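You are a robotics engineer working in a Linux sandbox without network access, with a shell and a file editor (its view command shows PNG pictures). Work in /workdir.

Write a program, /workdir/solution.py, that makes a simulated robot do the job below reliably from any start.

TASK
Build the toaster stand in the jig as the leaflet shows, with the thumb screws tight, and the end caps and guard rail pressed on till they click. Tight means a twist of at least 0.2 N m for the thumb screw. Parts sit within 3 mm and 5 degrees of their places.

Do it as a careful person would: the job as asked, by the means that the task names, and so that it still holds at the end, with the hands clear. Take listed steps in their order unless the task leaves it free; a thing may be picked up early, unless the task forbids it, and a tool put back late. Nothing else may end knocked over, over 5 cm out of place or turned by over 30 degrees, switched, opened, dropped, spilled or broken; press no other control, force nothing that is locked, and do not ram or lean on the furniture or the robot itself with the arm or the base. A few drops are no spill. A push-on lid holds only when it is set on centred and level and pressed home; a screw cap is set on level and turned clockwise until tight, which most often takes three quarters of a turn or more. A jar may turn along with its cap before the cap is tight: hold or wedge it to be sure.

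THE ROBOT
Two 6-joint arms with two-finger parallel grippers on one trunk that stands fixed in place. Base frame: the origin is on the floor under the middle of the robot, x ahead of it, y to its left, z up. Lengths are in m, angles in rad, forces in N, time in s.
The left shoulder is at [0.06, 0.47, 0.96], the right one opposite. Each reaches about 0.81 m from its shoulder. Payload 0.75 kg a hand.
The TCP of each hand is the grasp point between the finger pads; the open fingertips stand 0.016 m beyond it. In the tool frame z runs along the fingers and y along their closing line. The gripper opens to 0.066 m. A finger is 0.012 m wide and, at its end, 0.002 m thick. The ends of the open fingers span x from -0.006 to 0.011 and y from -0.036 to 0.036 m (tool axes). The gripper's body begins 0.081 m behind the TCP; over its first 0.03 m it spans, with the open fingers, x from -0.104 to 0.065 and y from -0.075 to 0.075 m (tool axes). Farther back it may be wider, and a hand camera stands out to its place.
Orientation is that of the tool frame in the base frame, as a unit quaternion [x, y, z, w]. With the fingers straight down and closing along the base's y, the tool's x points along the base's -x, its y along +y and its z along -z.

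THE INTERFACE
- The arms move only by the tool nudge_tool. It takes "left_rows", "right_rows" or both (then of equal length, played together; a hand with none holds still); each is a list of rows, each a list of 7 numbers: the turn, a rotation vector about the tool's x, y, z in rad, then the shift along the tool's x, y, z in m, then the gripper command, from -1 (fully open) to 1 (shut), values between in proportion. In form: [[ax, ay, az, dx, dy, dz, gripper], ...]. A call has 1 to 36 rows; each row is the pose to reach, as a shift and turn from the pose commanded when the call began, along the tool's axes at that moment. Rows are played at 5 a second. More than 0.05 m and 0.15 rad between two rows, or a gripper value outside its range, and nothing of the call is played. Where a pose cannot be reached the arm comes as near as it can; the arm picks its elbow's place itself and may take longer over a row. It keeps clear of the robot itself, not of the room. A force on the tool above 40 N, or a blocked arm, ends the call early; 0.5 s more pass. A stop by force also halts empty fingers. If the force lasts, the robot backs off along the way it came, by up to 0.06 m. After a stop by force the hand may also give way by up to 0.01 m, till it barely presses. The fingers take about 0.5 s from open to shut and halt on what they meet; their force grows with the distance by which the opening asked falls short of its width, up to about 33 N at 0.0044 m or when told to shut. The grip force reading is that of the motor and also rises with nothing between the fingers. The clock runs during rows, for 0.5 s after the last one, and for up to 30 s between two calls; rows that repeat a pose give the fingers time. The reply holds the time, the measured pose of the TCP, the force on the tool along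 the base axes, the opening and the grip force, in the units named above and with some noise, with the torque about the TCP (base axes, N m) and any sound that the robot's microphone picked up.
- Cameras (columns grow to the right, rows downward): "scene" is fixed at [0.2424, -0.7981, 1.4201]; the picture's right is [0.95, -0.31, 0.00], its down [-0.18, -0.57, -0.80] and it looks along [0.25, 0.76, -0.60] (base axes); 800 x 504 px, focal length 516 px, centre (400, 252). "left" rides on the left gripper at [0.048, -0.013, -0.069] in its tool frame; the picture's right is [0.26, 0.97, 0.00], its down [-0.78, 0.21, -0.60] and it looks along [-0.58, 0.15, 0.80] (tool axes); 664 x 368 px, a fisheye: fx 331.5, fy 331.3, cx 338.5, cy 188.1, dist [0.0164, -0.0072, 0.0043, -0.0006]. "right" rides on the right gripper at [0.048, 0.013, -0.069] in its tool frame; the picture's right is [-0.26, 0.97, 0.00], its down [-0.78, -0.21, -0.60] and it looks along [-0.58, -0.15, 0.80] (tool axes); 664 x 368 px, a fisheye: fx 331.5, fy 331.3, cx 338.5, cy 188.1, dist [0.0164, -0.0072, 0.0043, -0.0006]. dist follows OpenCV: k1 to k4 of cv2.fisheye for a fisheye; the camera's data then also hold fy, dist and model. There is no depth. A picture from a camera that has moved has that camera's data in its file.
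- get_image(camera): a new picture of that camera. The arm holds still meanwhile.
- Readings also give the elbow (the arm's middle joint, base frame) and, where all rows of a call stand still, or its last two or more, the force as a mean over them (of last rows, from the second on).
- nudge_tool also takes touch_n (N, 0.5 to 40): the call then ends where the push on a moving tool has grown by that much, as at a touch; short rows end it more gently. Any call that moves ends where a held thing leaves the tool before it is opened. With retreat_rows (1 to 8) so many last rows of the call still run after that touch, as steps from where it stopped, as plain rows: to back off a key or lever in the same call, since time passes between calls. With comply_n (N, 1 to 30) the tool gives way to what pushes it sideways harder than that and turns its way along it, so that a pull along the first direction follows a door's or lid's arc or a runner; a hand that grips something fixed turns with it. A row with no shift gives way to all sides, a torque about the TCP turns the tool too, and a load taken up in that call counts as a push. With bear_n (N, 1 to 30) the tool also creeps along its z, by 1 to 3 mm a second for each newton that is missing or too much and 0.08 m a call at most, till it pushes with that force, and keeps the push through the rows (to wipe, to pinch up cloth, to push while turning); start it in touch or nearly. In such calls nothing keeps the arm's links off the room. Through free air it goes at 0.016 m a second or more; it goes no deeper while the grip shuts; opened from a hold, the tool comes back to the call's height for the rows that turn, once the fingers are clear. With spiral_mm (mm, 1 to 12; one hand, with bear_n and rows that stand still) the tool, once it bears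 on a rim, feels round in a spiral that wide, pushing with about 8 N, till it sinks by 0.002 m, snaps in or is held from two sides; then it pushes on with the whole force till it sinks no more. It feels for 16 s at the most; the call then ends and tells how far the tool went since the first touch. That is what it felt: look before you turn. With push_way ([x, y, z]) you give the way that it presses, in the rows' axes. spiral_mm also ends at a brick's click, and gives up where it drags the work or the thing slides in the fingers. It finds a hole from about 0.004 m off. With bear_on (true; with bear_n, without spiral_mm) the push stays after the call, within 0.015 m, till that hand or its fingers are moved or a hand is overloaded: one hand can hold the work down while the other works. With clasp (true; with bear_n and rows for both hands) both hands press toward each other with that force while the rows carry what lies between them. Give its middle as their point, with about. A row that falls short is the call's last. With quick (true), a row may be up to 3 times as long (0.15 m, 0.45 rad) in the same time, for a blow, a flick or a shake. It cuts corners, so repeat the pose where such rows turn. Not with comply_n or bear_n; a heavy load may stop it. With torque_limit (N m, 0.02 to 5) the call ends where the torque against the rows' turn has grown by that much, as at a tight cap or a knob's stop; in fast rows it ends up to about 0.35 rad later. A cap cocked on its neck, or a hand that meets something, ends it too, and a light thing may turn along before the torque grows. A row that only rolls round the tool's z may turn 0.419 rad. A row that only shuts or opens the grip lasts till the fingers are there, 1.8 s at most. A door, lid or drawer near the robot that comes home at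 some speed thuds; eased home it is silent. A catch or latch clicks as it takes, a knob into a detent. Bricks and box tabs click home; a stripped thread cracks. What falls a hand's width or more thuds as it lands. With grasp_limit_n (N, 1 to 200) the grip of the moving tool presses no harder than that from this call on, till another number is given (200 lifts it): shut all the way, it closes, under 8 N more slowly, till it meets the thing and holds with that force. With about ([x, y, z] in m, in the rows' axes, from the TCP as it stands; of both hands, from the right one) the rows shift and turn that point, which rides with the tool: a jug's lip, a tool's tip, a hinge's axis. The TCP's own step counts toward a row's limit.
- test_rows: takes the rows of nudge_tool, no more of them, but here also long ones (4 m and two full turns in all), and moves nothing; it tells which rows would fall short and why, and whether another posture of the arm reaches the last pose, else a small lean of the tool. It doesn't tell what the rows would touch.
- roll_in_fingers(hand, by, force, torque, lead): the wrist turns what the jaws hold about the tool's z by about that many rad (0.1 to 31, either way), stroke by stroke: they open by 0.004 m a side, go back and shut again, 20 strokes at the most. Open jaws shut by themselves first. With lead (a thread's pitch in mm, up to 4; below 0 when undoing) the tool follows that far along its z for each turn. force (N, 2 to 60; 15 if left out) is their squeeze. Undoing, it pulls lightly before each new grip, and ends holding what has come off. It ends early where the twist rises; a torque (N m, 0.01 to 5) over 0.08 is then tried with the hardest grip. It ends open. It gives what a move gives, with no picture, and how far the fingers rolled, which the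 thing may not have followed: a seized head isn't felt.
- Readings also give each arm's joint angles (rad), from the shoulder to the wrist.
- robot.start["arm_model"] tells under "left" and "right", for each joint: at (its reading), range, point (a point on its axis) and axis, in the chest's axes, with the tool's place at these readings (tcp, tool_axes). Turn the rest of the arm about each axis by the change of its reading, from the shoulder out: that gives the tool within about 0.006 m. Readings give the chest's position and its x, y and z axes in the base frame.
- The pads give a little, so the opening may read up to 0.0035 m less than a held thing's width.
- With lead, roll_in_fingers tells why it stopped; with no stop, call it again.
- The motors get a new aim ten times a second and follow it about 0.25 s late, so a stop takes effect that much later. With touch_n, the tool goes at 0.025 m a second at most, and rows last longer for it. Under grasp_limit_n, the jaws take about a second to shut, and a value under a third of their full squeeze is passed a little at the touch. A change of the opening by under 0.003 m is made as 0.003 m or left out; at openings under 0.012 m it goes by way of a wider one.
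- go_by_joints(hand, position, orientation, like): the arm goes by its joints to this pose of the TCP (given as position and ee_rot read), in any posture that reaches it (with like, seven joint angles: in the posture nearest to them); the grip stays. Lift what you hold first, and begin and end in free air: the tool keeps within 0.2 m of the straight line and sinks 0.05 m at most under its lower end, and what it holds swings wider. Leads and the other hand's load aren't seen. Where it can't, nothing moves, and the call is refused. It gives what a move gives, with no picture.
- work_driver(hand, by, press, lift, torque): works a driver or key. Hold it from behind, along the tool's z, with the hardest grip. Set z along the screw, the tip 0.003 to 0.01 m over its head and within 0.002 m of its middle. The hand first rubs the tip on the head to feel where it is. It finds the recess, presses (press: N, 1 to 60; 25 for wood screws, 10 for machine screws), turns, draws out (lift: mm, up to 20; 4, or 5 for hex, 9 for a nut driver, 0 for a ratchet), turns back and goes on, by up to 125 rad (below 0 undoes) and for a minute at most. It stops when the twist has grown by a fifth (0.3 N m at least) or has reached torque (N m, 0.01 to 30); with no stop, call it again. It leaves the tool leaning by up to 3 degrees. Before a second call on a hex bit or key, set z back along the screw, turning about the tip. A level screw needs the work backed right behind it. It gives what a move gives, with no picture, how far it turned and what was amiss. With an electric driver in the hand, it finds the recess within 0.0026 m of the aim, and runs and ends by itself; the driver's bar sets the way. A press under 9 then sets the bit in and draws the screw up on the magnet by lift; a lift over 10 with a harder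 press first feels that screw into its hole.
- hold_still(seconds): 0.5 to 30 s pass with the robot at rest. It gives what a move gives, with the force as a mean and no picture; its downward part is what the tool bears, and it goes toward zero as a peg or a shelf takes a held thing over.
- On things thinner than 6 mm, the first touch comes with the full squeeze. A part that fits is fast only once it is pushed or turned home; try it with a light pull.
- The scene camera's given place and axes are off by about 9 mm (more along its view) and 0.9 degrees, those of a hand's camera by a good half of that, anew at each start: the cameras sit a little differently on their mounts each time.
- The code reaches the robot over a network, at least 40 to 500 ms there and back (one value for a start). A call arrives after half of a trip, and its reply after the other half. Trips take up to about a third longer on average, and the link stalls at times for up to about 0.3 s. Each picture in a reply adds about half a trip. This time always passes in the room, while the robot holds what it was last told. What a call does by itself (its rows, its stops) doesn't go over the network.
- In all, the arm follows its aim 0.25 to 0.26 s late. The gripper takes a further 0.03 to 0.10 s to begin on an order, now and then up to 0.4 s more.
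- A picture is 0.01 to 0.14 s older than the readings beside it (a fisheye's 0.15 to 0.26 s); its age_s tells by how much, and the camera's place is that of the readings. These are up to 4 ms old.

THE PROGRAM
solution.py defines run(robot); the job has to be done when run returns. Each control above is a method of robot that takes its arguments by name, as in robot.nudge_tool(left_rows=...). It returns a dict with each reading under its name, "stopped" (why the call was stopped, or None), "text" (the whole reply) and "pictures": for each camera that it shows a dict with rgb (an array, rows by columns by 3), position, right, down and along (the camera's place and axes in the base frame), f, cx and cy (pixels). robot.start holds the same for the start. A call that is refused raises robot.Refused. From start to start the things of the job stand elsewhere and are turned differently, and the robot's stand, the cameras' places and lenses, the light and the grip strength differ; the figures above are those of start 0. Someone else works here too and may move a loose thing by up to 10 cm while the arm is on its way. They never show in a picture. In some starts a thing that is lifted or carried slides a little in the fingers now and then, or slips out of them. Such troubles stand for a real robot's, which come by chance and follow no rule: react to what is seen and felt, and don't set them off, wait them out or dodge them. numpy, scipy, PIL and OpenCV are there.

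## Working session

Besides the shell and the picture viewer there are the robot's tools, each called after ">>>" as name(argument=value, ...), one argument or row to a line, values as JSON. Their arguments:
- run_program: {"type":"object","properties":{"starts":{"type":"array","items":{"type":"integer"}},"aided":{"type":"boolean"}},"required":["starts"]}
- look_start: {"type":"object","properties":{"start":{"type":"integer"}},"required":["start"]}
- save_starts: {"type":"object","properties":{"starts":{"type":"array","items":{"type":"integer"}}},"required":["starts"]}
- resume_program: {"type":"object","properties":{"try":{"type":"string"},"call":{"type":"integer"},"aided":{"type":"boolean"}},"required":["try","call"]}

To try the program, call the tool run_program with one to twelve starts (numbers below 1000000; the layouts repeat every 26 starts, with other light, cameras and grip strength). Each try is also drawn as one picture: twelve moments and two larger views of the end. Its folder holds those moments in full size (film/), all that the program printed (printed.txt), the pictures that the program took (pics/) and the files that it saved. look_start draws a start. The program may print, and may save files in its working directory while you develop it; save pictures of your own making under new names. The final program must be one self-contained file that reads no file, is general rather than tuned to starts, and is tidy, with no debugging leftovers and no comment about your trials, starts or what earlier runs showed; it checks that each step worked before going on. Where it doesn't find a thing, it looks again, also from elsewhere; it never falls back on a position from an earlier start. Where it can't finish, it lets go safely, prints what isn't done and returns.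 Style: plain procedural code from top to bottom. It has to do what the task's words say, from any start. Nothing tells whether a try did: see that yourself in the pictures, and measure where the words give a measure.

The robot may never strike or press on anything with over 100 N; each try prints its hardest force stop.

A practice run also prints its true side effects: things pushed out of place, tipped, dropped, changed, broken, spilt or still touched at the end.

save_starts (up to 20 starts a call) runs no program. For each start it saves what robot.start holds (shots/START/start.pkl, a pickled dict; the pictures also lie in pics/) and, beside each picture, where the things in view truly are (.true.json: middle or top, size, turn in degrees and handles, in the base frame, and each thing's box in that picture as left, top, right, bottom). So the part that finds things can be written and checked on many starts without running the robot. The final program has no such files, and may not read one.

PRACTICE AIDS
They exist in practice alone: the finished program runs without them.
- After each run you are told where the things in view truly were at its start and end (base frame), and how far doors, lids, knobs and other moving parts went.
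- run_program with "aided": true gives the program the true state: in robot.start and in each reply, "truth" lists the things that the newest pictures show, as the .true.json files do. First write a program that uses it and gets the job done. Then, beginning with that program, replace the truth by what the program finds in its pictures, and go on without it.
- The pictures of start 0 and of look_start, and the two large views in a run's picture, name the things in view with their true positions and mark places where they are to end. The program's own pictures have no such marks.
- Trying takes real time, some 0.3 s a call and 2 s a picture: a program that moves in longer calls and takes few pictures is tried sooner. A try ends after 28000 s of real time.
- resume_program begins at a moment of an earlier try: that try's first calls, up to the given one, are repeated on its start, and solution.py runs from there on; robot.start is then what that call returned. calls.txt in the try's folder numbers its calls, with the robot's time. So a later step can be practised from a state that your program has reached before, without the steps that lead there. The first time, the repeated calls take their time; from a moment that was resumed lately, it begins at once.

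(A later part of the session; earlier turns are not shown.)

```bash
cd /workdir; cat src/e_world.py src/f_plan.py
```

```text
# ---------------------------------------------------------------- what is known of the room
# One Kalman filter holds the errors of the arms, the mounts of the cameras and the poses of the things.

world = Record(robot=None, reading=None, arms={}, cameras={}, bodies=[], things=[], walls=[], seats=[],
               spread=np.zeros((0, 0)))
MASSES = {"frame": 0.3, "brace": 0.1, "shelf": 0.5, "rail": 0.05}


def size_of(turn_deg, shift_mm):
    """Spread of a pose from its turns about and shifts along the base's axes."""
    return np.diag(np.concatenate([np.broadcast_to(turn_deg, 3) * DEG, np.broadcast_to(shift_mm, 3) * MM]) ** 2)


def enrol(body, spread):
    n = len(world.spread)
    body.slot = slice(n, n + len(spread))
    world.spread = np.pad(world.spread, (0, len(spread)))
    world.spread[body.slot, body.slot] = spread
    world.bodies.append(body)
    return body


def add_thing(kind, T, spread):
    thing = Record(kind=kind, form=FORMS[kind], pose=T, parent=None, mass=MASSES.get(kind, 0.02), done=False,
                   fit=0.0, name=f"{kind} {1 + len(things_of(kind))}")
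    world.things.append(thing)
    return enrol(thing, spread)


def things_of(kind):
    return [thing for thing in world.things if thing.kind == kind]


def place(body):
    """A body's pose in the base frame."""
    if body.kind == "hand":
        return body.pose
    return body.pose if body.parent is None else place(body.parent) @ body.pose


def rates_of(body):
    """How a body's pose in the base frame changes with the filter's state."""
    J = np.zeros((6, len(world.spread)))
    if body.kind == "hand":
        links = true_links(body)
        joints = joint_rates(links)
        J[:, body.slot] = np.hstack([joints, joints * weight_torques(links, load_of(body)), np.eye(6)[:, 3:], np.eye(6)])
    elif body.parent is None:
        J[:, body.slot] = np.eye(6)
    else:
        parent = place(body.parent)
        J = step_at(parent[:3, 3], place(body)[:3, 3]) @ rates_of(body.parent)
        J[:, body.slot] = both(parent[:3, :3])
    return J


def rates_between(body, other):
    """How a body's pose changes with the state as seen from another body, in the base's axes."""
    return rates_of(body) - step_at(place(other)[:3, 3], place(body)[:3, 3]) @ rates_of(other)


def attach(thing, parent):
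    """From now on the thing moves with this body, or with none."""
    T = place(thing)
    frame = np.eye(4) if parent is None else place(parent)
    change = np.eye(len(world.spread))
    change[thing.slot] = both(frame[:3, :3].T) @ (rates_of(thing) if parent is None else rates_between(thing, parent))
    world.spread = change @ world.spread @ change.T
    thing.pose, thing.parent = inverse(frame) @ T, parent


def loosen(thing, spread, about=None):
    """The thing may have moved by this much, about its origin or another point."""
    M = np.eye(6) if about is None else step_at(about, place(thing)[:3, 3])
    if thing.parent is not None:
        M = both(place(thing.parent)[:3, :3].T) @ M
    world.spread[thing.slot, thing.slot] += M @ spread @ M.T


def set_place(thing, T, spread, parent=None):
    """Forget what was known of the thing's pose and start from this one."""
    thing.pose, thing.parent = T if parent is None else inverse(place(parent)) @ T, parent
    world.spread[thing.slot, :] = world.spread[:, thing.slot] = 0
    loosen(thing, spread)


def correct(change):
    for body in world.bodies:
        if body.kind == "hand":
            body.errors = body.errors + change[body.slot]
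            body.pose = true_links(body).tool
        else:
            body.pose = moved(body.pose, change[body.slot])


def learn(rates, miss, noise):
    """Take in that rates times the state's error is found to be the miss."""
    shared = world.spread @ rates.T
    gain = shared @ np.linalg.inv(rates @ shared + noise)
    world.spread = world.spread - gain @ shared.T
    correct(gain @ miss)


def set_joints(arm, q):
    fade = np.exp(-norm((q - arm.q) * (1, 1, 0.7, 0.4, 0.4, 0.2)) / 0.6)
    drift = slice(arm.slot.start + DRIFT.start, arm.slot.stop)
    world.spread[drift, :] *= fade
    world.spread[:, drift] *= fade
    world.spread[drift, drift] += np.diag((1 - fade ** 2) * DRIFT_SIZE ** 2)
    arm.errors[DRIFT] *= fade
    arm.q = q
    arm.pose = true_links(arm).tool


def take_reading(reading):
    world.reading = reading
    for arm in world.arms.values():
        set_joints(arm, read_joints(arm, reading))
        arm.opening = reading[arm.name + "_opening"]


def set_up(robot):
    start = robot.start
    world.robot, world.bodies, world.things, world.spread = robot, [], [], np.zeros((0, 0))
    for name, sign in zip(HANDS, SIDES):
        shoulder = np.round(np.add(start["chest position"], start["arm_model"][name]["point"][1]), 3)
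        arm = Record(kind="hand", name=name, sign=sign, shoulder=shoulder, errors=np.zeros(len(ERROR_SIZE)), held=None,
                     grip=-1.0)
        arm.q = arm.aim = read_joints(arm, start)
        world.arms[name] = enrol(arm, np.diag(ERROR_SIZE ** 2))
    take_reading(start)
    for name in (*HANDS, "scene"):
        T, arm = make_view(name, start["pictures"][name]).pose, world.arms.get(name)
        camera = Record(kind="camera", parent=arm, pose=T if arm is None else inverse(arm.pose) @ T)
        world.cameras[name] = enrol(camera, size_of(0.45, 4.5) if arm else size_of(0.8, 10))


def other_arm(arm):
    return world.arms[HANDS[arm.name == "left"]]


def finger_place(arm, side):
    return arm.pose @ pose((0, side * 0.4875 * arm.opening, 0))


def hulls_of(arm):
    links = true_links(arm)
    return [(FINGER_HULLS[side], finger_place(arm, side)) for side in SIDES] + [
        (FORMS["hand"], arm.pose), (FORMS["link"], pose(links.elbow, links.fore)),
        (FORMS["link"], pose(links.shoulder, axes_from(links.elbow - links.shoulder, links.upper[:, 1])))]


def arm_hulls():
    return gather([placed for arm in world.arms.values() for placed in hulls_of(arm)])


def thing_hulls():
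    return gather([(thing.form, place(thing)) for thing in world.things])


# ---------------------------------------------------------------- fitting shapes to pictures

def lay_on(views, form, T, spread, blockers):
    """Lay a shape on the edges of pictures, from a pose with a known spread.

    Gives the step from that pose, what the edges tell of it, how well they fit (0 to 1) and the points' count.
    """
    def outlines(step, spacing):
        lines = [outline(view, form, moved(T, step), blockers, view.hulls, spacing) for view in views]
        return [(view, line) for view, line in zip(views, lines) if len(line.index) > 5]

    step = np.zeros(6)
    seen = outlines(step, 4)
    if not seen:
        return step, np.zeros((6, 6)), 0.0, 0
    rates = np.vstack([line.rate for _, line in seen])
    doubt = np.sqrt(((rates @ spread) * rates).sum(1).mean())
    if doubt > 2.5:
        sparse = outlines(step, 4 * max(1, len(rates) / 150))
        step = search([(view, line, np.eye(6)) for view, line in sparse], spread, 3000 if doubt > 8 else 1200)
        seen = outlines(step, 4)
        if not seen:
            return step, np.zeros((6, 6)), 0.0, 0
        rates = np.vstack([line.rate for _, line in seen])
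    for view, line in seen:
        find_edges(view, line, 6)
    edges = Record(found=np.vstack([line.found for _, line in seen]),
                   strength=np.vstack([line.strength for _, line in seen]))
    begun = step
    for blur in (2.5, 2.5, 2, 2, 1.5, 1.5, 1, 1, 0.8, 0.8):
        aim, weight = pull_of(edges, rates @ (step - begun), min(blur, 0.8 + doubt))
        told = rates.T @ (rates * weight[:, None]) / (1 + blur ** 2)
        pull = rates.T @ (weight * (aim + rates @ begun)) / (1 + blur ** 2)
        step = spread @ np.linalg.solve(np.eye(6) + told @ spread, pull)
    return step, told, float(weight.mean() / 0.8), len(weight)


def refresh(view):
    """Place the view's camera and the arms as they were when it was taken, by what is known now."""
    for arm, (q, opening) in zip(world.arms.values(), view.arms):
        set_joints(arm, q)
        arm.opening = opening
    view.pose, view.hulls = place(world.cameras[view.camera]), arm_hulls()


def measure(view, body, form, T, blockers, least_fit=0.55):
    """Fit a shape that moves with a body to a picture, and take the result into the filter."""
    camera = world.cameras[view.camera]
    refresh(view)
    if blockers is None:
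        view.hulls = None
    rates = step_at(place(body)[:3, 3], T[:3, 3]) @ rates_between(body, camera)
    middle = carry(T, form.corners.mean(0))
    slack = 0.15 + 0.7 * norm(middle - view.pose[:3, 3])
    M = step_at(middle, T[:3, 3])
    shared = world.spread @ rates.T
    spread = rates @ shared + M @ size_of(slack * MM / np.ptp(form.corners, axis=0).max() / DEG, slack) @ M.T
    step, told, fit, count = lay_on([view], form, T, spread, blockers)
    if fit >= least_fit and count >= 12:
        world.spread = world.spread - shared @ told @ np.linalg.solve(np.eye(6) + spread @ told, shared.T)
        world.spread = (world.spread + world.spread.T) / 2
        correct(shared @ np.linalg.solve(spread, step))
    return fit, count


def measure_fingers(view):
    arm = world.arms[view.camera]
    for side in SIDES * 2:
        measure(view, arm, FINGER_LINES[side], finger_place(arm, side), None)
    refresh(view)


def measure_things(view, things):
    """Fit the things to a picture, the surest first."""
    view.fits = {}
    for thing in sorted(things, key=lambda t: np.trace(world.spread[t.slot, t.slot][3:, 3:]) - 1e-9 * len(t.form.rank)):
        view.fits[thing.name] = measure(view, thing, thing.form, place(thing), thing_hulls())
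    refresh(view)


def picture_of(camera, reply=None):
    view = make_view(camera, (reply or world.robot.get_image(camera=camera))["pictures"][camera])
    view.arms = [(arm.q, arm.opening) for arm in world.arms.values()]
    refresh(view)
    return view


def look(camera, things=None):
    view = picture_of(camera)
    measure_things(view, world.things if things is None else things)
    return view


# ---------------------------------------------------------------- keeping clear

FAR, HEAVY = 0.04, 0.15
HOLDING_TORQUES = np.array([0.5, 0.2, 0.4])


def finger_balls():
    """Balls (x, y, z, radius) that fill the finger on the side of +y, with its tip at y = 0."""
    balls, z = [], 15.0
    while z > -78:
        back, front, inner, outer = (np.interp(-z, (-16, 37, 50, 81), values) for values in (
            (-1.5, -18.6, -23, -25), (9.4, 19.8, 29.5, 24), (0, 5.3, 6, 6), (2.1, 24, 28, 34)))
        r = (outer - inner) / 2
        balls += [(x, inner + r, z, r) for x in np.linspace(back + r, front - r, 4 if z > 5 else 3)]
        z -= max(3, 1.3 * r)
    return np.array(balls) * MM


def body_balls(sign):
    balls = [(x, y, -96, 16) for x in (-15, 15) for y in np.linspace(-60, 60, 7)]
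    balls += [(x, y, z, 17) for x in (-89, -68) for y in (-8, 8) for z in (-101, -120)]
    balls += [(-45, 0, -120, 24), (0, 0, -135, 38), (0, 0, -170, 38), (0, 0, -205, 42)]
    balls += [(54, 14 * sign, -77, 17), (40, 14 * sign, -95, 14)]
    return np.array(balls, float) * MM


FINGER_BALLS = finger_balls()


def hand_balls(arm, opening):
    finger = FINGER_BALLS + (0, opening / 2, 0, 0)
    return np.vstack([finger, finger * (1, -1, 1, 1), body_balls(arm.sign)])


def placed_balls(T, balls):
    centres = balls[:, :3] @ np.swapaxes(T[..., :3, :3], -1, -2) + T[..., None, :3, 3]
    return np.concatenate([centres, np.broadcast_to(balls[:, 3:], centres.shape[:-1] + (1,))], -1)


def link_balls(links):
    share = np.linspace(0, 0.85, 6)[:, None]
    fore = links.elbow[..., None, :] + share * (links.wrist - links.elbow)[..., None, :]
    return np.concatenate([fore, np.full(fore.shape[:-1] + (1,), 0.042)], -1)


def gaps_to(balls, placed):
    """Distance of each ball from the nearest of some placed shapes, up to FAR."""
    centres, radii = np.ascontiguousarray(balls[:, :3].T, np.float32), balls[:, 3].astype(np.float32)
    gaps = np.full(len(balls), FAR, np.float32)
    if not len(balls):
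        return gaps
    low, high = centres.min(1) - radii.max() - FAR, centres.max(1) + radii.max() + FAR
    for form, T in placed:
        middle, half = carry(T, (form.low + form.high) / 2), (form.high - form.low) / 2
        if (np.abs(middle - (low + high) / 2) > (high - low) / 2 + np.abs(T[:3, :3]) @ half).any():
            continue
        local = T[:3, :3].T.astype(np.float32) @ (centres - T[:3, 3:].astype(np.float32))
        x, y, z = (np.abs(local[k] - float(form.low[k] + half[k])) - float(half[k]) for k in range(3))
        near = np.nonzero(np.maximum(np.maximum(x, y), z) < radii + gaps)[0]
        if len(near):
            rounding = form.boxes[:, 6:]
            x, y, z = (np.abs(local[k, near] - form.boxes[:, k, None]) - form.boxes[:, 3 + k, None] for k in range(3))
            flat = box_gap(x + rounding, y + rounding) - rounding
            gaps[near] = np.minimum(gaps[near], box_gap(flat, z).min(0) - radii[near])
    return gaps


def box_gap(a, b):
    """Distance from a corner, given the distances beyond its two sides."""
    return np.sqrt(np.maximum(a, 0) ** 2 + np.maximum(b, 0) ** 2) + np.minimum(np.maximum(a, b), 0)


def gap_to(balls, form, T):
    return gaps_to(balls, [(form, T)])


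def room_gap(balls, placed):
    """For each set of balls, its least distance from the table and some placed shapes."""
    flat = balls.reshape(-1, 4)
    return np.minimum(flat[:, 2] - flat[:, 3] - TABLE, gaps_to(flat, placed)).reshape(balls.shape[:-1]).min(-1)


def ball_gap(balls, others):
    """For each set of balls, its least distance from some other balls."""
    flat = balls.reshape(-1, 4)
    gaps = np.full(len(flat), FAR)
    low, high = (others[:, :3] - others[:, 3:]).min(0) - FAR, (others[:, :3] + others[:, 3:]).max(0) + FAR
    near = ((flat[:, :3] + flat[:, 3:] > low) & (flat[:, :3] - flat[:, 3:] < high)).all(1)
    if near.any():
        gaps[near] = (cdist(flat[near, :3], others[:, :3]) - others[:, 3]).min(1) - flat[near, 3]
    return np.minimum(gaps.reshape(balls.shape[:-1]).min(-1), FAR)


def in_hand(thing):
    while thing is not None and thing.kind != "hand":
        thing = thing.parent
    return thing


def obstacles(skip=(), walls=True):
    placed = [(thing.form, place(thing)) for thing in world.things if not any(thing is other for other in skip)]
    return placed + world.walls if walls else placed


def arm_balls(arm, links, opening):
    return np.concatenate([placed_balls(links.tool, hand_balls(arm, opening)), link_balls(links)], -2)


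def arm_gap(arm, q, opening=None):
    """For one or many sets of joint angles, how near the arm and its load come to anything."""
    links, other = true_links(arm, q), other_arm(arm)
    balls = arm_balls(arm, links, arm.opening if opening is None else opening)
    if arm.held:
        balls = np.concatenate([balls, placed_balls(links.tool @ arm.held.pose, arm.held.form.balls)], -2)
    gap = room_gap(balls, obstacles([arm.held]))
    others = arm_balls(other, true_links(other), other.opening) + (0, 0, 0, 0.008)
    gap = np.minimum(gap, ball_gap(balls, np.vstack([others[:2 * len(FINGER_BALLS):5], others[2 * len(FINGER_BALLS):]])))
    return np.minimum(gap, links.tool[..., 0, 3] - 0.18)


def weight_cost(thing, poses, grips):
    """How near the thing's weight comes to twisting it out of each grip."""
    lever = (inverse(grips) @ np.append(thing.form.centre, 1))[..., :3]
    torques = 9.81 * thing.mass * np.cross(lever, (poses @ grips)[..., 2, :3])
    return ((torques / HOLDING_TORQUES) ** 2).sum(-1)


def least_bend(mass):
    """With the elbow straighter than this, friction and a load together read as a force that stops the arm."""
    return 3.8 * mass - 0.4


def joint_span(a, b):
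    return np.linalg.norm((a - b) * (0.6, 0.5, 0.35, 0.15, 0.2, 0.13), axis=-1)


def joint_line(a, b, pitch):
    return a + np.linspace(0, 1, int(joint_span(a, b) / pitch) + 2)[1:, None] * (b - a)


def waypoints(arm, goal, count):
    """Joint angles strewn round both ends of a way and between them, the later ones farther; a heavy load stays level."""
    share = np.clip(RANDOM.uniform(-0.7, 1.7, (count, 1)), 0, 1)
    load = pose(carry(arm.held.pose, arm.held.form.centre)) if arm.held else np.eye(4)
    poses = true_links(arm, arm.q + share * (goal - arm.q)).tool @ load
    size = np.linspace(0.5, 1, count)[:, None] * np.maximum(RANDOM.uniform(-0.3, 1, (count, 5)), 0)
    poses[:, :3, 3] += 0.15 * size[:, :1] * RANDOM.normal(size=(count, 3)) * (1, 1, 0.5) + size[:, 1:3] @ [-0.3 * X, 0.4 * Z]
    turns = RANDOM.normal(size=(count, 3)) * (size[:, 3:] @ [(0.6, 0.6, 0), 1.3 * Z])
    if load_of(arm) > HEAVY:
        turns[:, :2] = 0.3 * turns[:, :2] + np.cross(poses[:, :3, :3] @ arm.pose[2, :3], Z)[:, :2]
    for part in ((1, 1, 0), Z):
        poses[:, :3, :3] = Rotation.from_rotvec(turns * part).as_matrix() @ poses[:, :3, :3]
    return np.clip(readings_for(arm, poses @ inverse(load)), LOW + 0.1, HIGH - 0.1)


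def shortened(corners, is_clear):
    """A way with its corners cut where there is room."""
    for attempt in range(30):
        if attempt % 10 == 0:
            for k in reversed(range(1, len(corners) - 1)):
                if is_clear(corners[k - 1], corners[k + 1]):
                    del corners[k]
        elif attempt < 20 and len(corners) > 2:
            i, k = np.sort(RANDOM.choice(len(corners) - 1, 2, replace=False))
            a, b = (corners[n] + RANDOM.random() * (corners[n + 1] - corners[n]) for n in (i, k))
            if is_clear(a, b):
                corners[i + 1:k + 1] = [a, b]
    return corners


def burdens(arm, q):
    """How much a load twists in the grip and strains the arm, and how far it leans from how it is now."""
    tools = chain(arm, q, arm.shoulder).tool
    twist = weight_cost(arm.held, tools @ arm.held.pose, inverse(arm.held.pose))
    lean = np.arccos(np.clip(tools[:, 2, :3] @ arm.pose[2, :3], -1, 1))
    return np.column_stack([twist / 0.35, (least_bend(arm.held.mass) - q[:, 2]) / 0.05, lean / (35 * DEG)])


def route(arm, goal, wanted, patience):
    """Joint angles that lead to the goal clear of everything and easy on a heavy load, or None."""
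    start = arm.q
    ends = arm_gap(arm, np.array([start, goal]))
    bearable = 1 + np.maximum(burdens(arm, np.array([start, goal])).max(0), 0) if load_of(arm) > HEAVY else None

    def is_free(q):
        needed = np.minimum(ends[0] + 4 * wanted * joint_span(q, start), ends[1] + 4 * wanted * joint_span(q, goal)) - 3 * MM
        free = arm_gap(arm, q) >= np.minimum(needed, wanted)
        return free if bearable is None else free & (burdens(arm, q) < bearable).all(1)

    def is_clear(a, b):
        line = joint_line(a, b, 0.012)
        return (len(line) < 8 or is_free(line[2::5]).all()) and is_free(line).all()

    def grow(tree, target):
        """Stretch a tree of ways toward a target as far as there is room; True if it gets there."""
        way = tree[np.argmin(joint_span(np.array([way[-1] for way in tree]), target))]
        line = joint_line(way[-1], target, 0.012)
        for part in np.array_split(line, len(line) // 8 + 1):
            free = np.cumprod(is_free(part)).sum()
            if free:
                tree.append(way + [part[free - 1]])
            if free < len(part):
                return False
        return True

    if is_clear(start, goal):
        return [goal]
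    trees = [[[start]], [[goal]]]
    for targets in np.array_split(waypoints(arm, goal, patience), patience // 40):
        for target in targets[is_free(targets)]:
            for first, second in (trees, trees[::-1]):
                size = len(first)
                grow(first, target)
                if len(first) > size and grow(second, first[-1][-1]):
                    return shortened(trees[0][-1] + trees[1][-1][-2::-1], is_clear)[1:]
    return None
```

```bash
cd /workdir; cat src/g_move.py src/h_look.py src/k_seats.py src/m_job.py
```

```text
# ---------------------------------------------------------------- moving
# A joint sags under weight and trails its aim by a band of friction; the aims allow for both.

SAG = np.array([0, 2.4, 2.5, 12, 4, 0]) * 1e-3
SOFTNESS = np.array([10, 5, 6, 30, 15, 30]) * 1e-3
BAND, BAND_PER_WEIGHT = np.array([2, 4.5, 6, 2.5, 3, 2.8]) * 1e-3, np.array([0, 1.2, 0, 0, 0, 0]) * 1e-3


def grip_for(opening):
    return float(np.clip(1 - opening / 0.033, -1, 1))


def torques_from(links, force, point):
    return (np.cross(point[..., None, :] - links.points, force[..., None, :]) * links.axes).sum(-1)


def sag_and_band(arm, q):
    links = chain(arm, q, arm.shoulder)
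    own = weight_torques(links, 0.0)
    load = 0 * own
    if arm.held:
        middle = (links.tool @ arm.held.pose @ np.append(arm.held.form.centre, 1))[..., :3]
        load = torques_from(links, -9.81 * arm.held.mass * Z, middle)
    return SAG * own + SOFTNESS * load, BAND + BAND_PER_WEIGHT * np.abs(own + load)


def aims_for(arm, path):
    sags, bands = sag_and_band(arm, np.vstack([arm.q, path]))
    lead, before, aims = np.clip(arm.aim + sags[0] - arm.q, -bands[0], bands[0]), arm.q, []
    for q, sag, band in zip(path, sags[1:], bands[1:]):
        lead, before = np.clip(lead + 25 * (q - before), -band, band), q
        aims.append(q - sag + lead)
    return np.array(aims)


def paced(arm, corners, speed=1.0, wary=False):
    """Joint angles row by row along straight pieces, starting and ending gently; if wary, slower near things."""
    fine = np.vstack([corners[0]] + [joint_line(a, b, 0.002) for a, b in zip(corners, corners[1:])])
    if wary:
        speed = speed * np.clip(np.repeat(arm_gap(arm, fine[1::8]), 8)[:len(fine) - 1] / FAR, 0.3, 1)
    tools = chain(arm, fine, arm.shoulder).tool
    shifts = np.linalg.norm(np.diff(tools[:, :3, 3], axis=0), axis=1)
    turns = np.linalg.norm(rotvec_of(tools[1:, :3, :3] @ np.swapaxes(tools[:-1, :3, :3], 1, 2)), axis=1)
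    effort = np.maximum.reduce([shifts / 0.04, turns / 0.11, np.abs(np.diff(fine, axis=0)).max(1) / 0.18]) / speed
    effort = np.concatenate([[0], np.cumsum(effort + 1e-9)])
    pace = np.ones(int(effort[-1]) + 2)
    pace[[0, -1]] = 0.5
    at = np.cumsum(pace) / pace.sum() * effort[-1]
    return np.column_stack([np.interp(at, effort, joint) for joint in fine.T])


def rows_to(arm, aims, grip):
    """Rows for the first aims that fit into one call, and the aims that are left; long steps are halved."""
    aims = np.vstack([arm.aim, aims])
    for _ in range(6):
        tools = chain(arm, aims, arm.shoulder).tool
        steps = inverse(tools[:-1]) @ tools[1:]
        long = (np.linalg.norm(steps[:, :3, 3], axis=1) > 0.048) | (np.linalg.norm(rotvec_of(steps[:, :3, :3]), axis=1) > 0.135)
        if not long.any():
            break
        at = np.nonzero(long)[0]
        aims = np.insert(aims, at + 1, (aims[at] + aims[at + 1]) / 2, 0)
    local = inverse(tools[0]) @ tools[1:37]
    rows = np.column_stack([rotvec_of(local[:, :3, :3]), local[:, :3, 3], np.full(len(local), grip)])
    rows = rows[np.cumsum(np.linalg.norm(rows[:, :3], axis=1) > 2.2) == 0]
    return rows, aims[1:len(rows) + 1], aims[len(rows) + 1:]


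def play(arm, aims, free=True, **options):
    """Send the aims. After a move through free air, where the joints came to rest shows what the aim truly is."""
    for _ in range(20):
        rows, sent, aims = rows_to(arm, aims, arm.grip)
        expected = arm.q
        for aim, sag, band in zip(sent, *sag_and_band(arm, sent)):
            expected = np.clip(expected, aim + sag - band, aim + sag + band)
        reply = world.robot.nudge_tool(**{arm.name + "_rows": rows.tolist()}, **options)
        take_reading(reply)
        arm.aim, arm.miss = sent[-1], arm.q - expected
        if reply["stopped"]:
            arm.aim = arm.q.copy()
            break
        if not len(aims):
            if free:
                arm.aim = arm.aim + 0.6 * arm.miss
            break
    return reply


def follow(arm, path, **options):
    aims = aims_for(arm, np.array(path))
    return play(arm, np.vstack([aims, aims[-1]]), **options)


def straight(A, B, pitch=0.004):
    """Poses on the straight way from one to another."""
    step = step_between(A, B)
    count = int(max(norm(step[3:]), 0.15 * norm(step[:3])) / pitch) + 1
    return np.array([moved(A, step * (k + 1) / count) for k in range(count)])


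def glide(arm, *poses, speed=0.4, start=None, **options):
    """Move the tool in straight lines through the poses; False if the move was stopped."""
    corners = [arm.pose if start is None else start, *poses]
    path = [paced(arm, readings_for(arm, [A, *straight(A, B)]), speed) for A, B in zip(corners, poses)]
    return not follow(arm, np.vstack(path), **options)["stopped"]


def set_grip(arm, grip):
    arm.grip = grip
    play(arm, np.array([arm.aim]), free=False)


def off_target(arm, target, points, way):
    """How far some points of the tool are from where the target wants them: across a way at most, and along it."""
    miss = carry(arm.pose, points) - carry(target, points)
    along = miss @ way
    return np.linalg.norm(miss - along[:, None] * way, axis=1).max(), along.mean()


def bring(arm, target, points, way, tolerance, tries=4):
    """Come to a pose along a way, again and again until some points of the tool are near enough to their places."""
    for attempt in range(tries):
        run_up = [shifted(target, -0.004 * way)] if attempt or abs(off_target(arm, target, points, way)[1]) < 0.003 else []
        if not glide(arm, *run_up, target):
            return False
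        across, along = off_target(arm, target, points, way)
        trace("bring", across / MM, along / MM)  #D
        if across < tolerance * (1 + 0.2 * attempt) and abs(along) < 2 * MM:
            break
    return True


def travel(arm, q, tries=((0.025, 400),)):
    """Go to these joint angles clear of everything; each try names the room wanted and the patience in planning."""
    for wanted, patience in tries:
        corners = route(arm, q, wanted, patience)
        if corners is not None:
            return not follow(arm, paced(arm, [arm.q, *corners], 1 - load_of(arm), wary=True))["stopped"]
    trace("no route")  #D
    return False


# ---------------------------------------------------------------- looking

def viewpoints(arm, target, near, far, lowest, count):
    """Poses of the hand from which its camera has the target above or between its fingers."""
    height = RANDOM.uniform(np.sin(lowest), 1, count)
    around = RANDOM.uniform(0, 2 * np.pi, count)
    ways = -np.column_stack([np.sqrt(1 - height ** 2) * np.cos(around), np.sqrt(1 - height ** 2) * np.sin(around), height])
    across = unit(np.cross(ways, RANDOM.normal(size=(count, 3))))
    axes = np.stack([across, np.cross(ways, across), ways], -1)
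    off_centre = RANDOM.normal(size=(count, 3)) * (0.08, 0.12, 0) + (-0.2, 0, 0)
    cameras = np.tile(np.eye(4), (count, 1, 1))
    cameras[:, :3, :3] = axes @ Rotation.from_rotvec(off_centre).as_matrix()
    cameras[:, :3, 3] = target - ways * RANDOM.uniform(near, far, (count, 1))
    return cameras @ inverse(world.cameras[arm.name].pose), cameras[:, :3, 3], ways


def go_to_see(arm, points, near, far, seen_from=(), lowest=35 * DEG, wanted=0.035):
    """Take the hand to where its camera sees these points well, from another side than before."""
    points = np.atleast_2d(points)
    target = points.mean(0)
    tools, eyes, ways = viewpoints(arm, target, near, far, lowest, 4000)
    q = readings_for(arm, tools)
    merit = -1.2 * joint_span(q, arm.q) - 0.5 * np.linalg.norm(eyes - target, axis=1) / far - 0.3 * ways[:, 2]
    for eye in seen_from:
        merit -= 1.2 * ramp(np.arccos(np.clip(ways @ unit(target - eye), -1, 1)), 50 * DEG, 0)
    usable = np.nonzero((leeway(q) > 0.12) & (q[:, 2] > 0.8))[0]
    usable = usable[np.argsort(-merit[usable])][:150]
    if len(usable):
        usable = usable[arm_gap(arm, q[usable]) >= wanted][:40]
    pieces = gather([(form, T) for form, T in obstacles([arm.held], walls=False)] + hulls_of(other_arm(arm)))
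    for k in usable:
        merit[k] -= 3 * hidden(eyes[k], points, pieces, -1.5 * MM).mean()
    return any(travel(arm, q[k]) for k in sorted(usable, key=lambda k: -merit[k])[:4])


def blobs_of(view, tone, least_area):
    mask = (tone_maps(view, 0)[TONES.index(tone)] > 50).astype(np.uint8)
    _, _, stats, centres = cv2.connectedComponentsWithStats(cv2.morphologyEx(mask, cv2.MORPH_CLOSE, np.ones((5, 5))))
    return [(centre, area) for centre, area in zip(centres[1:], stats[1:, 4]) if area >= least_area]


def jig_from(views):
    """The jig's rough pose from its orange sockets, or None if fewer than three show."""
    spots = []
    for view in views:
        for centre, area in blobs_of(view, "orange", 40):
            ray = rays_of(view, centre)[0]
            distance = (TABLE + 0.03 - view.pose[2, 3]) / min(ray[2], -1e-3)
            if 0.014 < np.sqrt(area) / view.focal[0] * distance < 0.06:
                spots.append(view.pose[:3, 3] + distance * ray)
    if len(spots) < 3:
        return None
    spots = np.array(spots) * (1, 1, 0)
    sockets = np.array([(x * POST_X, y * FRAME_Y, 0) for x in SIDES for y in SIDES]) * MM
    best, found = 0, None
    for yaw in np.arange(-90, 90, 3) * DEG:
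        corners = sockets @ turn(yaw * Z).T
        for middle in (spots[:, None] - corners).reshape(-1, 3):
            near = np.exp(-(cdist(spots, middle + corners) / 0.04) ** 2)
            if np.sort(near.max(0))[1] > 0.3 and near.sum() + 2 * near.max(0).sum() > best:
                best = near.sum() + 2 * near.max(0).sum()
                middle = middle + np.average(spots[:, None] - corners - middle, (0, 1), near + 1e-9)
                found = pose(middle + TABLE * Z, turn(yaw * Z))
    return found


def park(arm):
    rest = readings_for(arm, pose((0.27, -0.5 * arm.sign, 1.1), np.diag([-1.0, 1, -1])))
    return joint_span(arm.q, rest) < 0.03 or travel(arm, rest, tries=((0.025, 400), (0.013, 1200), (0.006, 2400)))


def views_of(arm, points, count, near, far, seen_from=(), **limits):
    """Pictures of some points from several sides; what is known already is fitted to each."""
    views = []
    for _ in range(count):
        if go_to_see(arm, points, near, far, [*seen_from, *(view.pose[:3, 3] for view in views)], **limits):
            views.append(look(arm.name))
    return views


# ---------------------------------------------------------------- where the parts belong

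# For each kind: how deep it sinks from first touch to its seat, and the points of it that have to find their holes.
DEPTHS = {"frame": 0.036, "brace": 0.018, "shelf": 0.012, "screw": 0.012, "cap": 0.015, "rail": 0.013, "hook": 0.0165}
TIPS = {"frame": [(x * POST_X, 0, 0) for x in SIDES], "brace": [(x * 120, 0, -7.5) for x in SIDES],
        "shelf": [(0, y * FRAME_Y, 0) for y in SIDES], "screw": [(0, 0, -12)], "cap": oblong(0, 0, 8, 8, 0),
        "rail": [(x * BUSH_Y, 0, 0) for x in SIDES], "hook": oblong(0, 0, 2.7, 5.1, -16.5)}
TURNS = {"brace": 2, "rail": 2, "cap": 4, "screw": 24}


def seat(kind, name, base, at, yaw=0):
    """A place for a part on a base thing, in mm and degrees."""
    return Record(kind=kind, name=name, base=base, pose=pose(np.multiply(at, MM), turn(yaw * DEG * Z)), thing=None, pins=None)


def mounted(kind):
    return [each.thing for each in world.seats if each.kind == kind and each.thing]


def seats_for(kind):
    """The places of one step of the leaflet, the farthest from the robot first."""
    jig, names = things_of("jig")[0], {-1: "right", 1: "left"}
    if kind == "frame":
        return [seat(kind, f"{names[y]} side frame", jig, (0, y * FRAME_Y, 12), 90 + 90 * y) for y in (1, -1)]
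    frames = sorted(mounted("frame"), key=lambda frame: place(frame)[1, 3])
    if kind == "brace":
        seats = [seat(kind, f"{name} cross brace", jig, (x, 0, 68.5), 90) for name, x in zip(("back", "middle", "front"), BRACE_X)]
        for each, x in zip(seats, BRACE_X):
            each.pins = [(frames[0], (x, 20, 56.5)), (frames[1], (-x, 20, 56.5))]
        return seats
    if kind == "shelf":
        seats = [seat(kind, "shelf", jig, (0, 0, 182))]
        seats[0].pins = [(frame, (0, 0, 170)) for frame in frames]
        return seats
    corners = [(x, y, f"{row} {names[y]}") for x, row in ((1, "back"), (-1, "front")) for y in SIDES]
    if kind == "cap":
        return [seat(kind, name + " end cap", frames[y > 0], (-y * x * POST_X, 0, 190)) for x, y, name in corners]
    shelf = mounted("shelf")[0]
    if kind == "screw":
        return [seat(kind, name + " thumb screw", shelf, (x * SCREW_X, y * FRAME_Y, 4)) for x, y, name in corners]
    if kind == "rail":
        return [seat(kind, "guard rail", shelf, (BUSH_X, 0, 4), 90)]
    return [seat(kind, f"hook {k + 3}", shelf, (POCKET_X, k * POCKET_PITCH, 18)) for k in range(-2, 3)]


def goal_of(seat, turns=0):
    """The pose of a part in its seat; a part that spans the frames goes by where their pins truly are."""
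    T = place(seat.base) @ seat.pose
    if seat.pins:
        a, b = (carry(place(frame), np.multiply(point, MM)) for frame, point in seat.pins)
        T = turned(pose((a + b) / 2, T[:3, :3]), np.cross(place(seat.base)[:3, 1], unit(b - a)))
    return T @ pose(R=turn(2 * np.pi * turns / TURNS.get(seat.kind, 1) * Z))


def plan_for(thing, seats, shunned=()):
    options = [(seat, turns) for seat in seats for turns in range(TURNS.get(thing.kind, 1))]
    plan = plan_move(thing, [goal_of(*option) for option in options], shunned)
    if plan and plan.way != "put down":
        plan.seat, plan.turns = options[plan.goal]
    return plan


# ---------------------------------------------------------------- the job

LARGE_SEARCHES = ((("shelf", "frame"), 0.22), (("frame tray", "shelf tray", "small tray"), 0.07), (("brace", "rail"), 0.08))


def first_look():
    """Find the jig in the pictures of the start."""
    views = [picture_of(camera, world.robot.start) for camera in ("scene", *HANDS)]
    for view in views[1:]:
        measure_fingers(view)
    jig = add_thing("jig", jig_from(views), size_of((0.02, 0.02, 4), (20, 20, 0.1)))
    for view in views * 2:
        measure_things(view, [jig])
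    return jig


def search_in(kinds, views, low, high, pitch):
    tones = sorted({tone for kind in kinds for tone in CUES[kind]})
    field = field_of(views, tones, low, high, pitch)
    return {kind: take_in(kind, views, field) for kind in kinds}


def survey():
    """Look the table over, first from high above, and find the parts and their trays."""
    jig = first_look()
    J, views = jig.pose.copy(), []
    leaflet = (shape([box(300, 0, 140, 260, 0, 330, "plain")]), J)
    world.walls = [leaflet, (shape([box(0, 0, 400, 900, 0, 230, "plain")]), J)]
    park(world.arms["left"])
    for arm in reversed(world.arms.values()):
        views += views_of(arm, carry(J, (-0.03, 0, 0.02)), 2, 0.3, 0.42, lowest=50 * DEG)
        views += views_of(arm, carry(J, (-0.09, -0.36 * arm.sign, 0.06)), 3, 0.3, 0.42, lowest=50 * DEG)
        park(arm)
    views.append(look("scene"))
    for view in views:
        measure_things(view, [jig])
    for kinds, top in LARGE_SEARCHES:
        search_in(kinds, views, (0.22, J[1, 3] - 0.62, TABLE + 0.002), J[:3, 3] + (0.17, 0.62, top), 0.005)
    world.walls = [leaflet, (shape([box(-200, 0, 100, 220, 0, 65, "plain")]), J)]
    close = []
    for arm in reversed(world.arms.values()):
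        close += views_of(arm, carry(J, (-0.2, -0.09 * arm.sign, 0.02)), 3, 0.19, 0.26, lowest=55 * DEG)
        park(arm)
    for kinds in (("cap", "screw"), ("hook",)):
        search_in(kinds, close + views[:-1], J[:3, 3] + (-0.31, -0.25, 0.002), J[:3, 3] + (-0.06, 0.25, 0.09), 0.0025)
    world.walls = [leaflet]


def fit_one(kind, seats):
    """Get one more part of a kind into one of these seats."""
    thing, shunned = None, []
    for _ in range(6):
        mark_point(kind)  #D
        held = [arm.held for arm in world.arms.values() if arm.held]
        plans = [(plan_for(each, seats, shunned), each) for each in held or things_of(kind) if not each.done]
        plans = [(plan, each) for plan, each in plans if plan]
        if not plans:
            trace("no plan")  #D
            return False
        plan, thing = min(plans, key=lambda pair: pair[0].cost)
        trace("PLAN", thing.name, plan_text(thing, plan))  #D
        if not in_hand(thing):
            trouble = pick_up(thing, plan.first)
        elif plan.way == "hand over":
            trouble = pass_over(thing, plan)
        elif plan.way == "put down":
            trouble = put_down(plan.first.arm, plan.between, plan.last.margin)
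        else:
            trouble = mount(plan)
        if trouble:
            trace("TROUBLE", trouble)  #D
            return False
        if thing.done:
            return True
    return False


def build(last=None):
    for kind in DEPTHS:
        if not any(seat.kind == kind for seat in world.seats):
            world.seats += seats_for(kind)
        for _ in range(COUNTS[kind]):
            free = [seat for seat in world.seats if seat.kind == kind and not seat.thing]
            if free and not fit_one(kind, free if kind == "hook" else free[:1]):
                return
        if kind == last: return  #D
```

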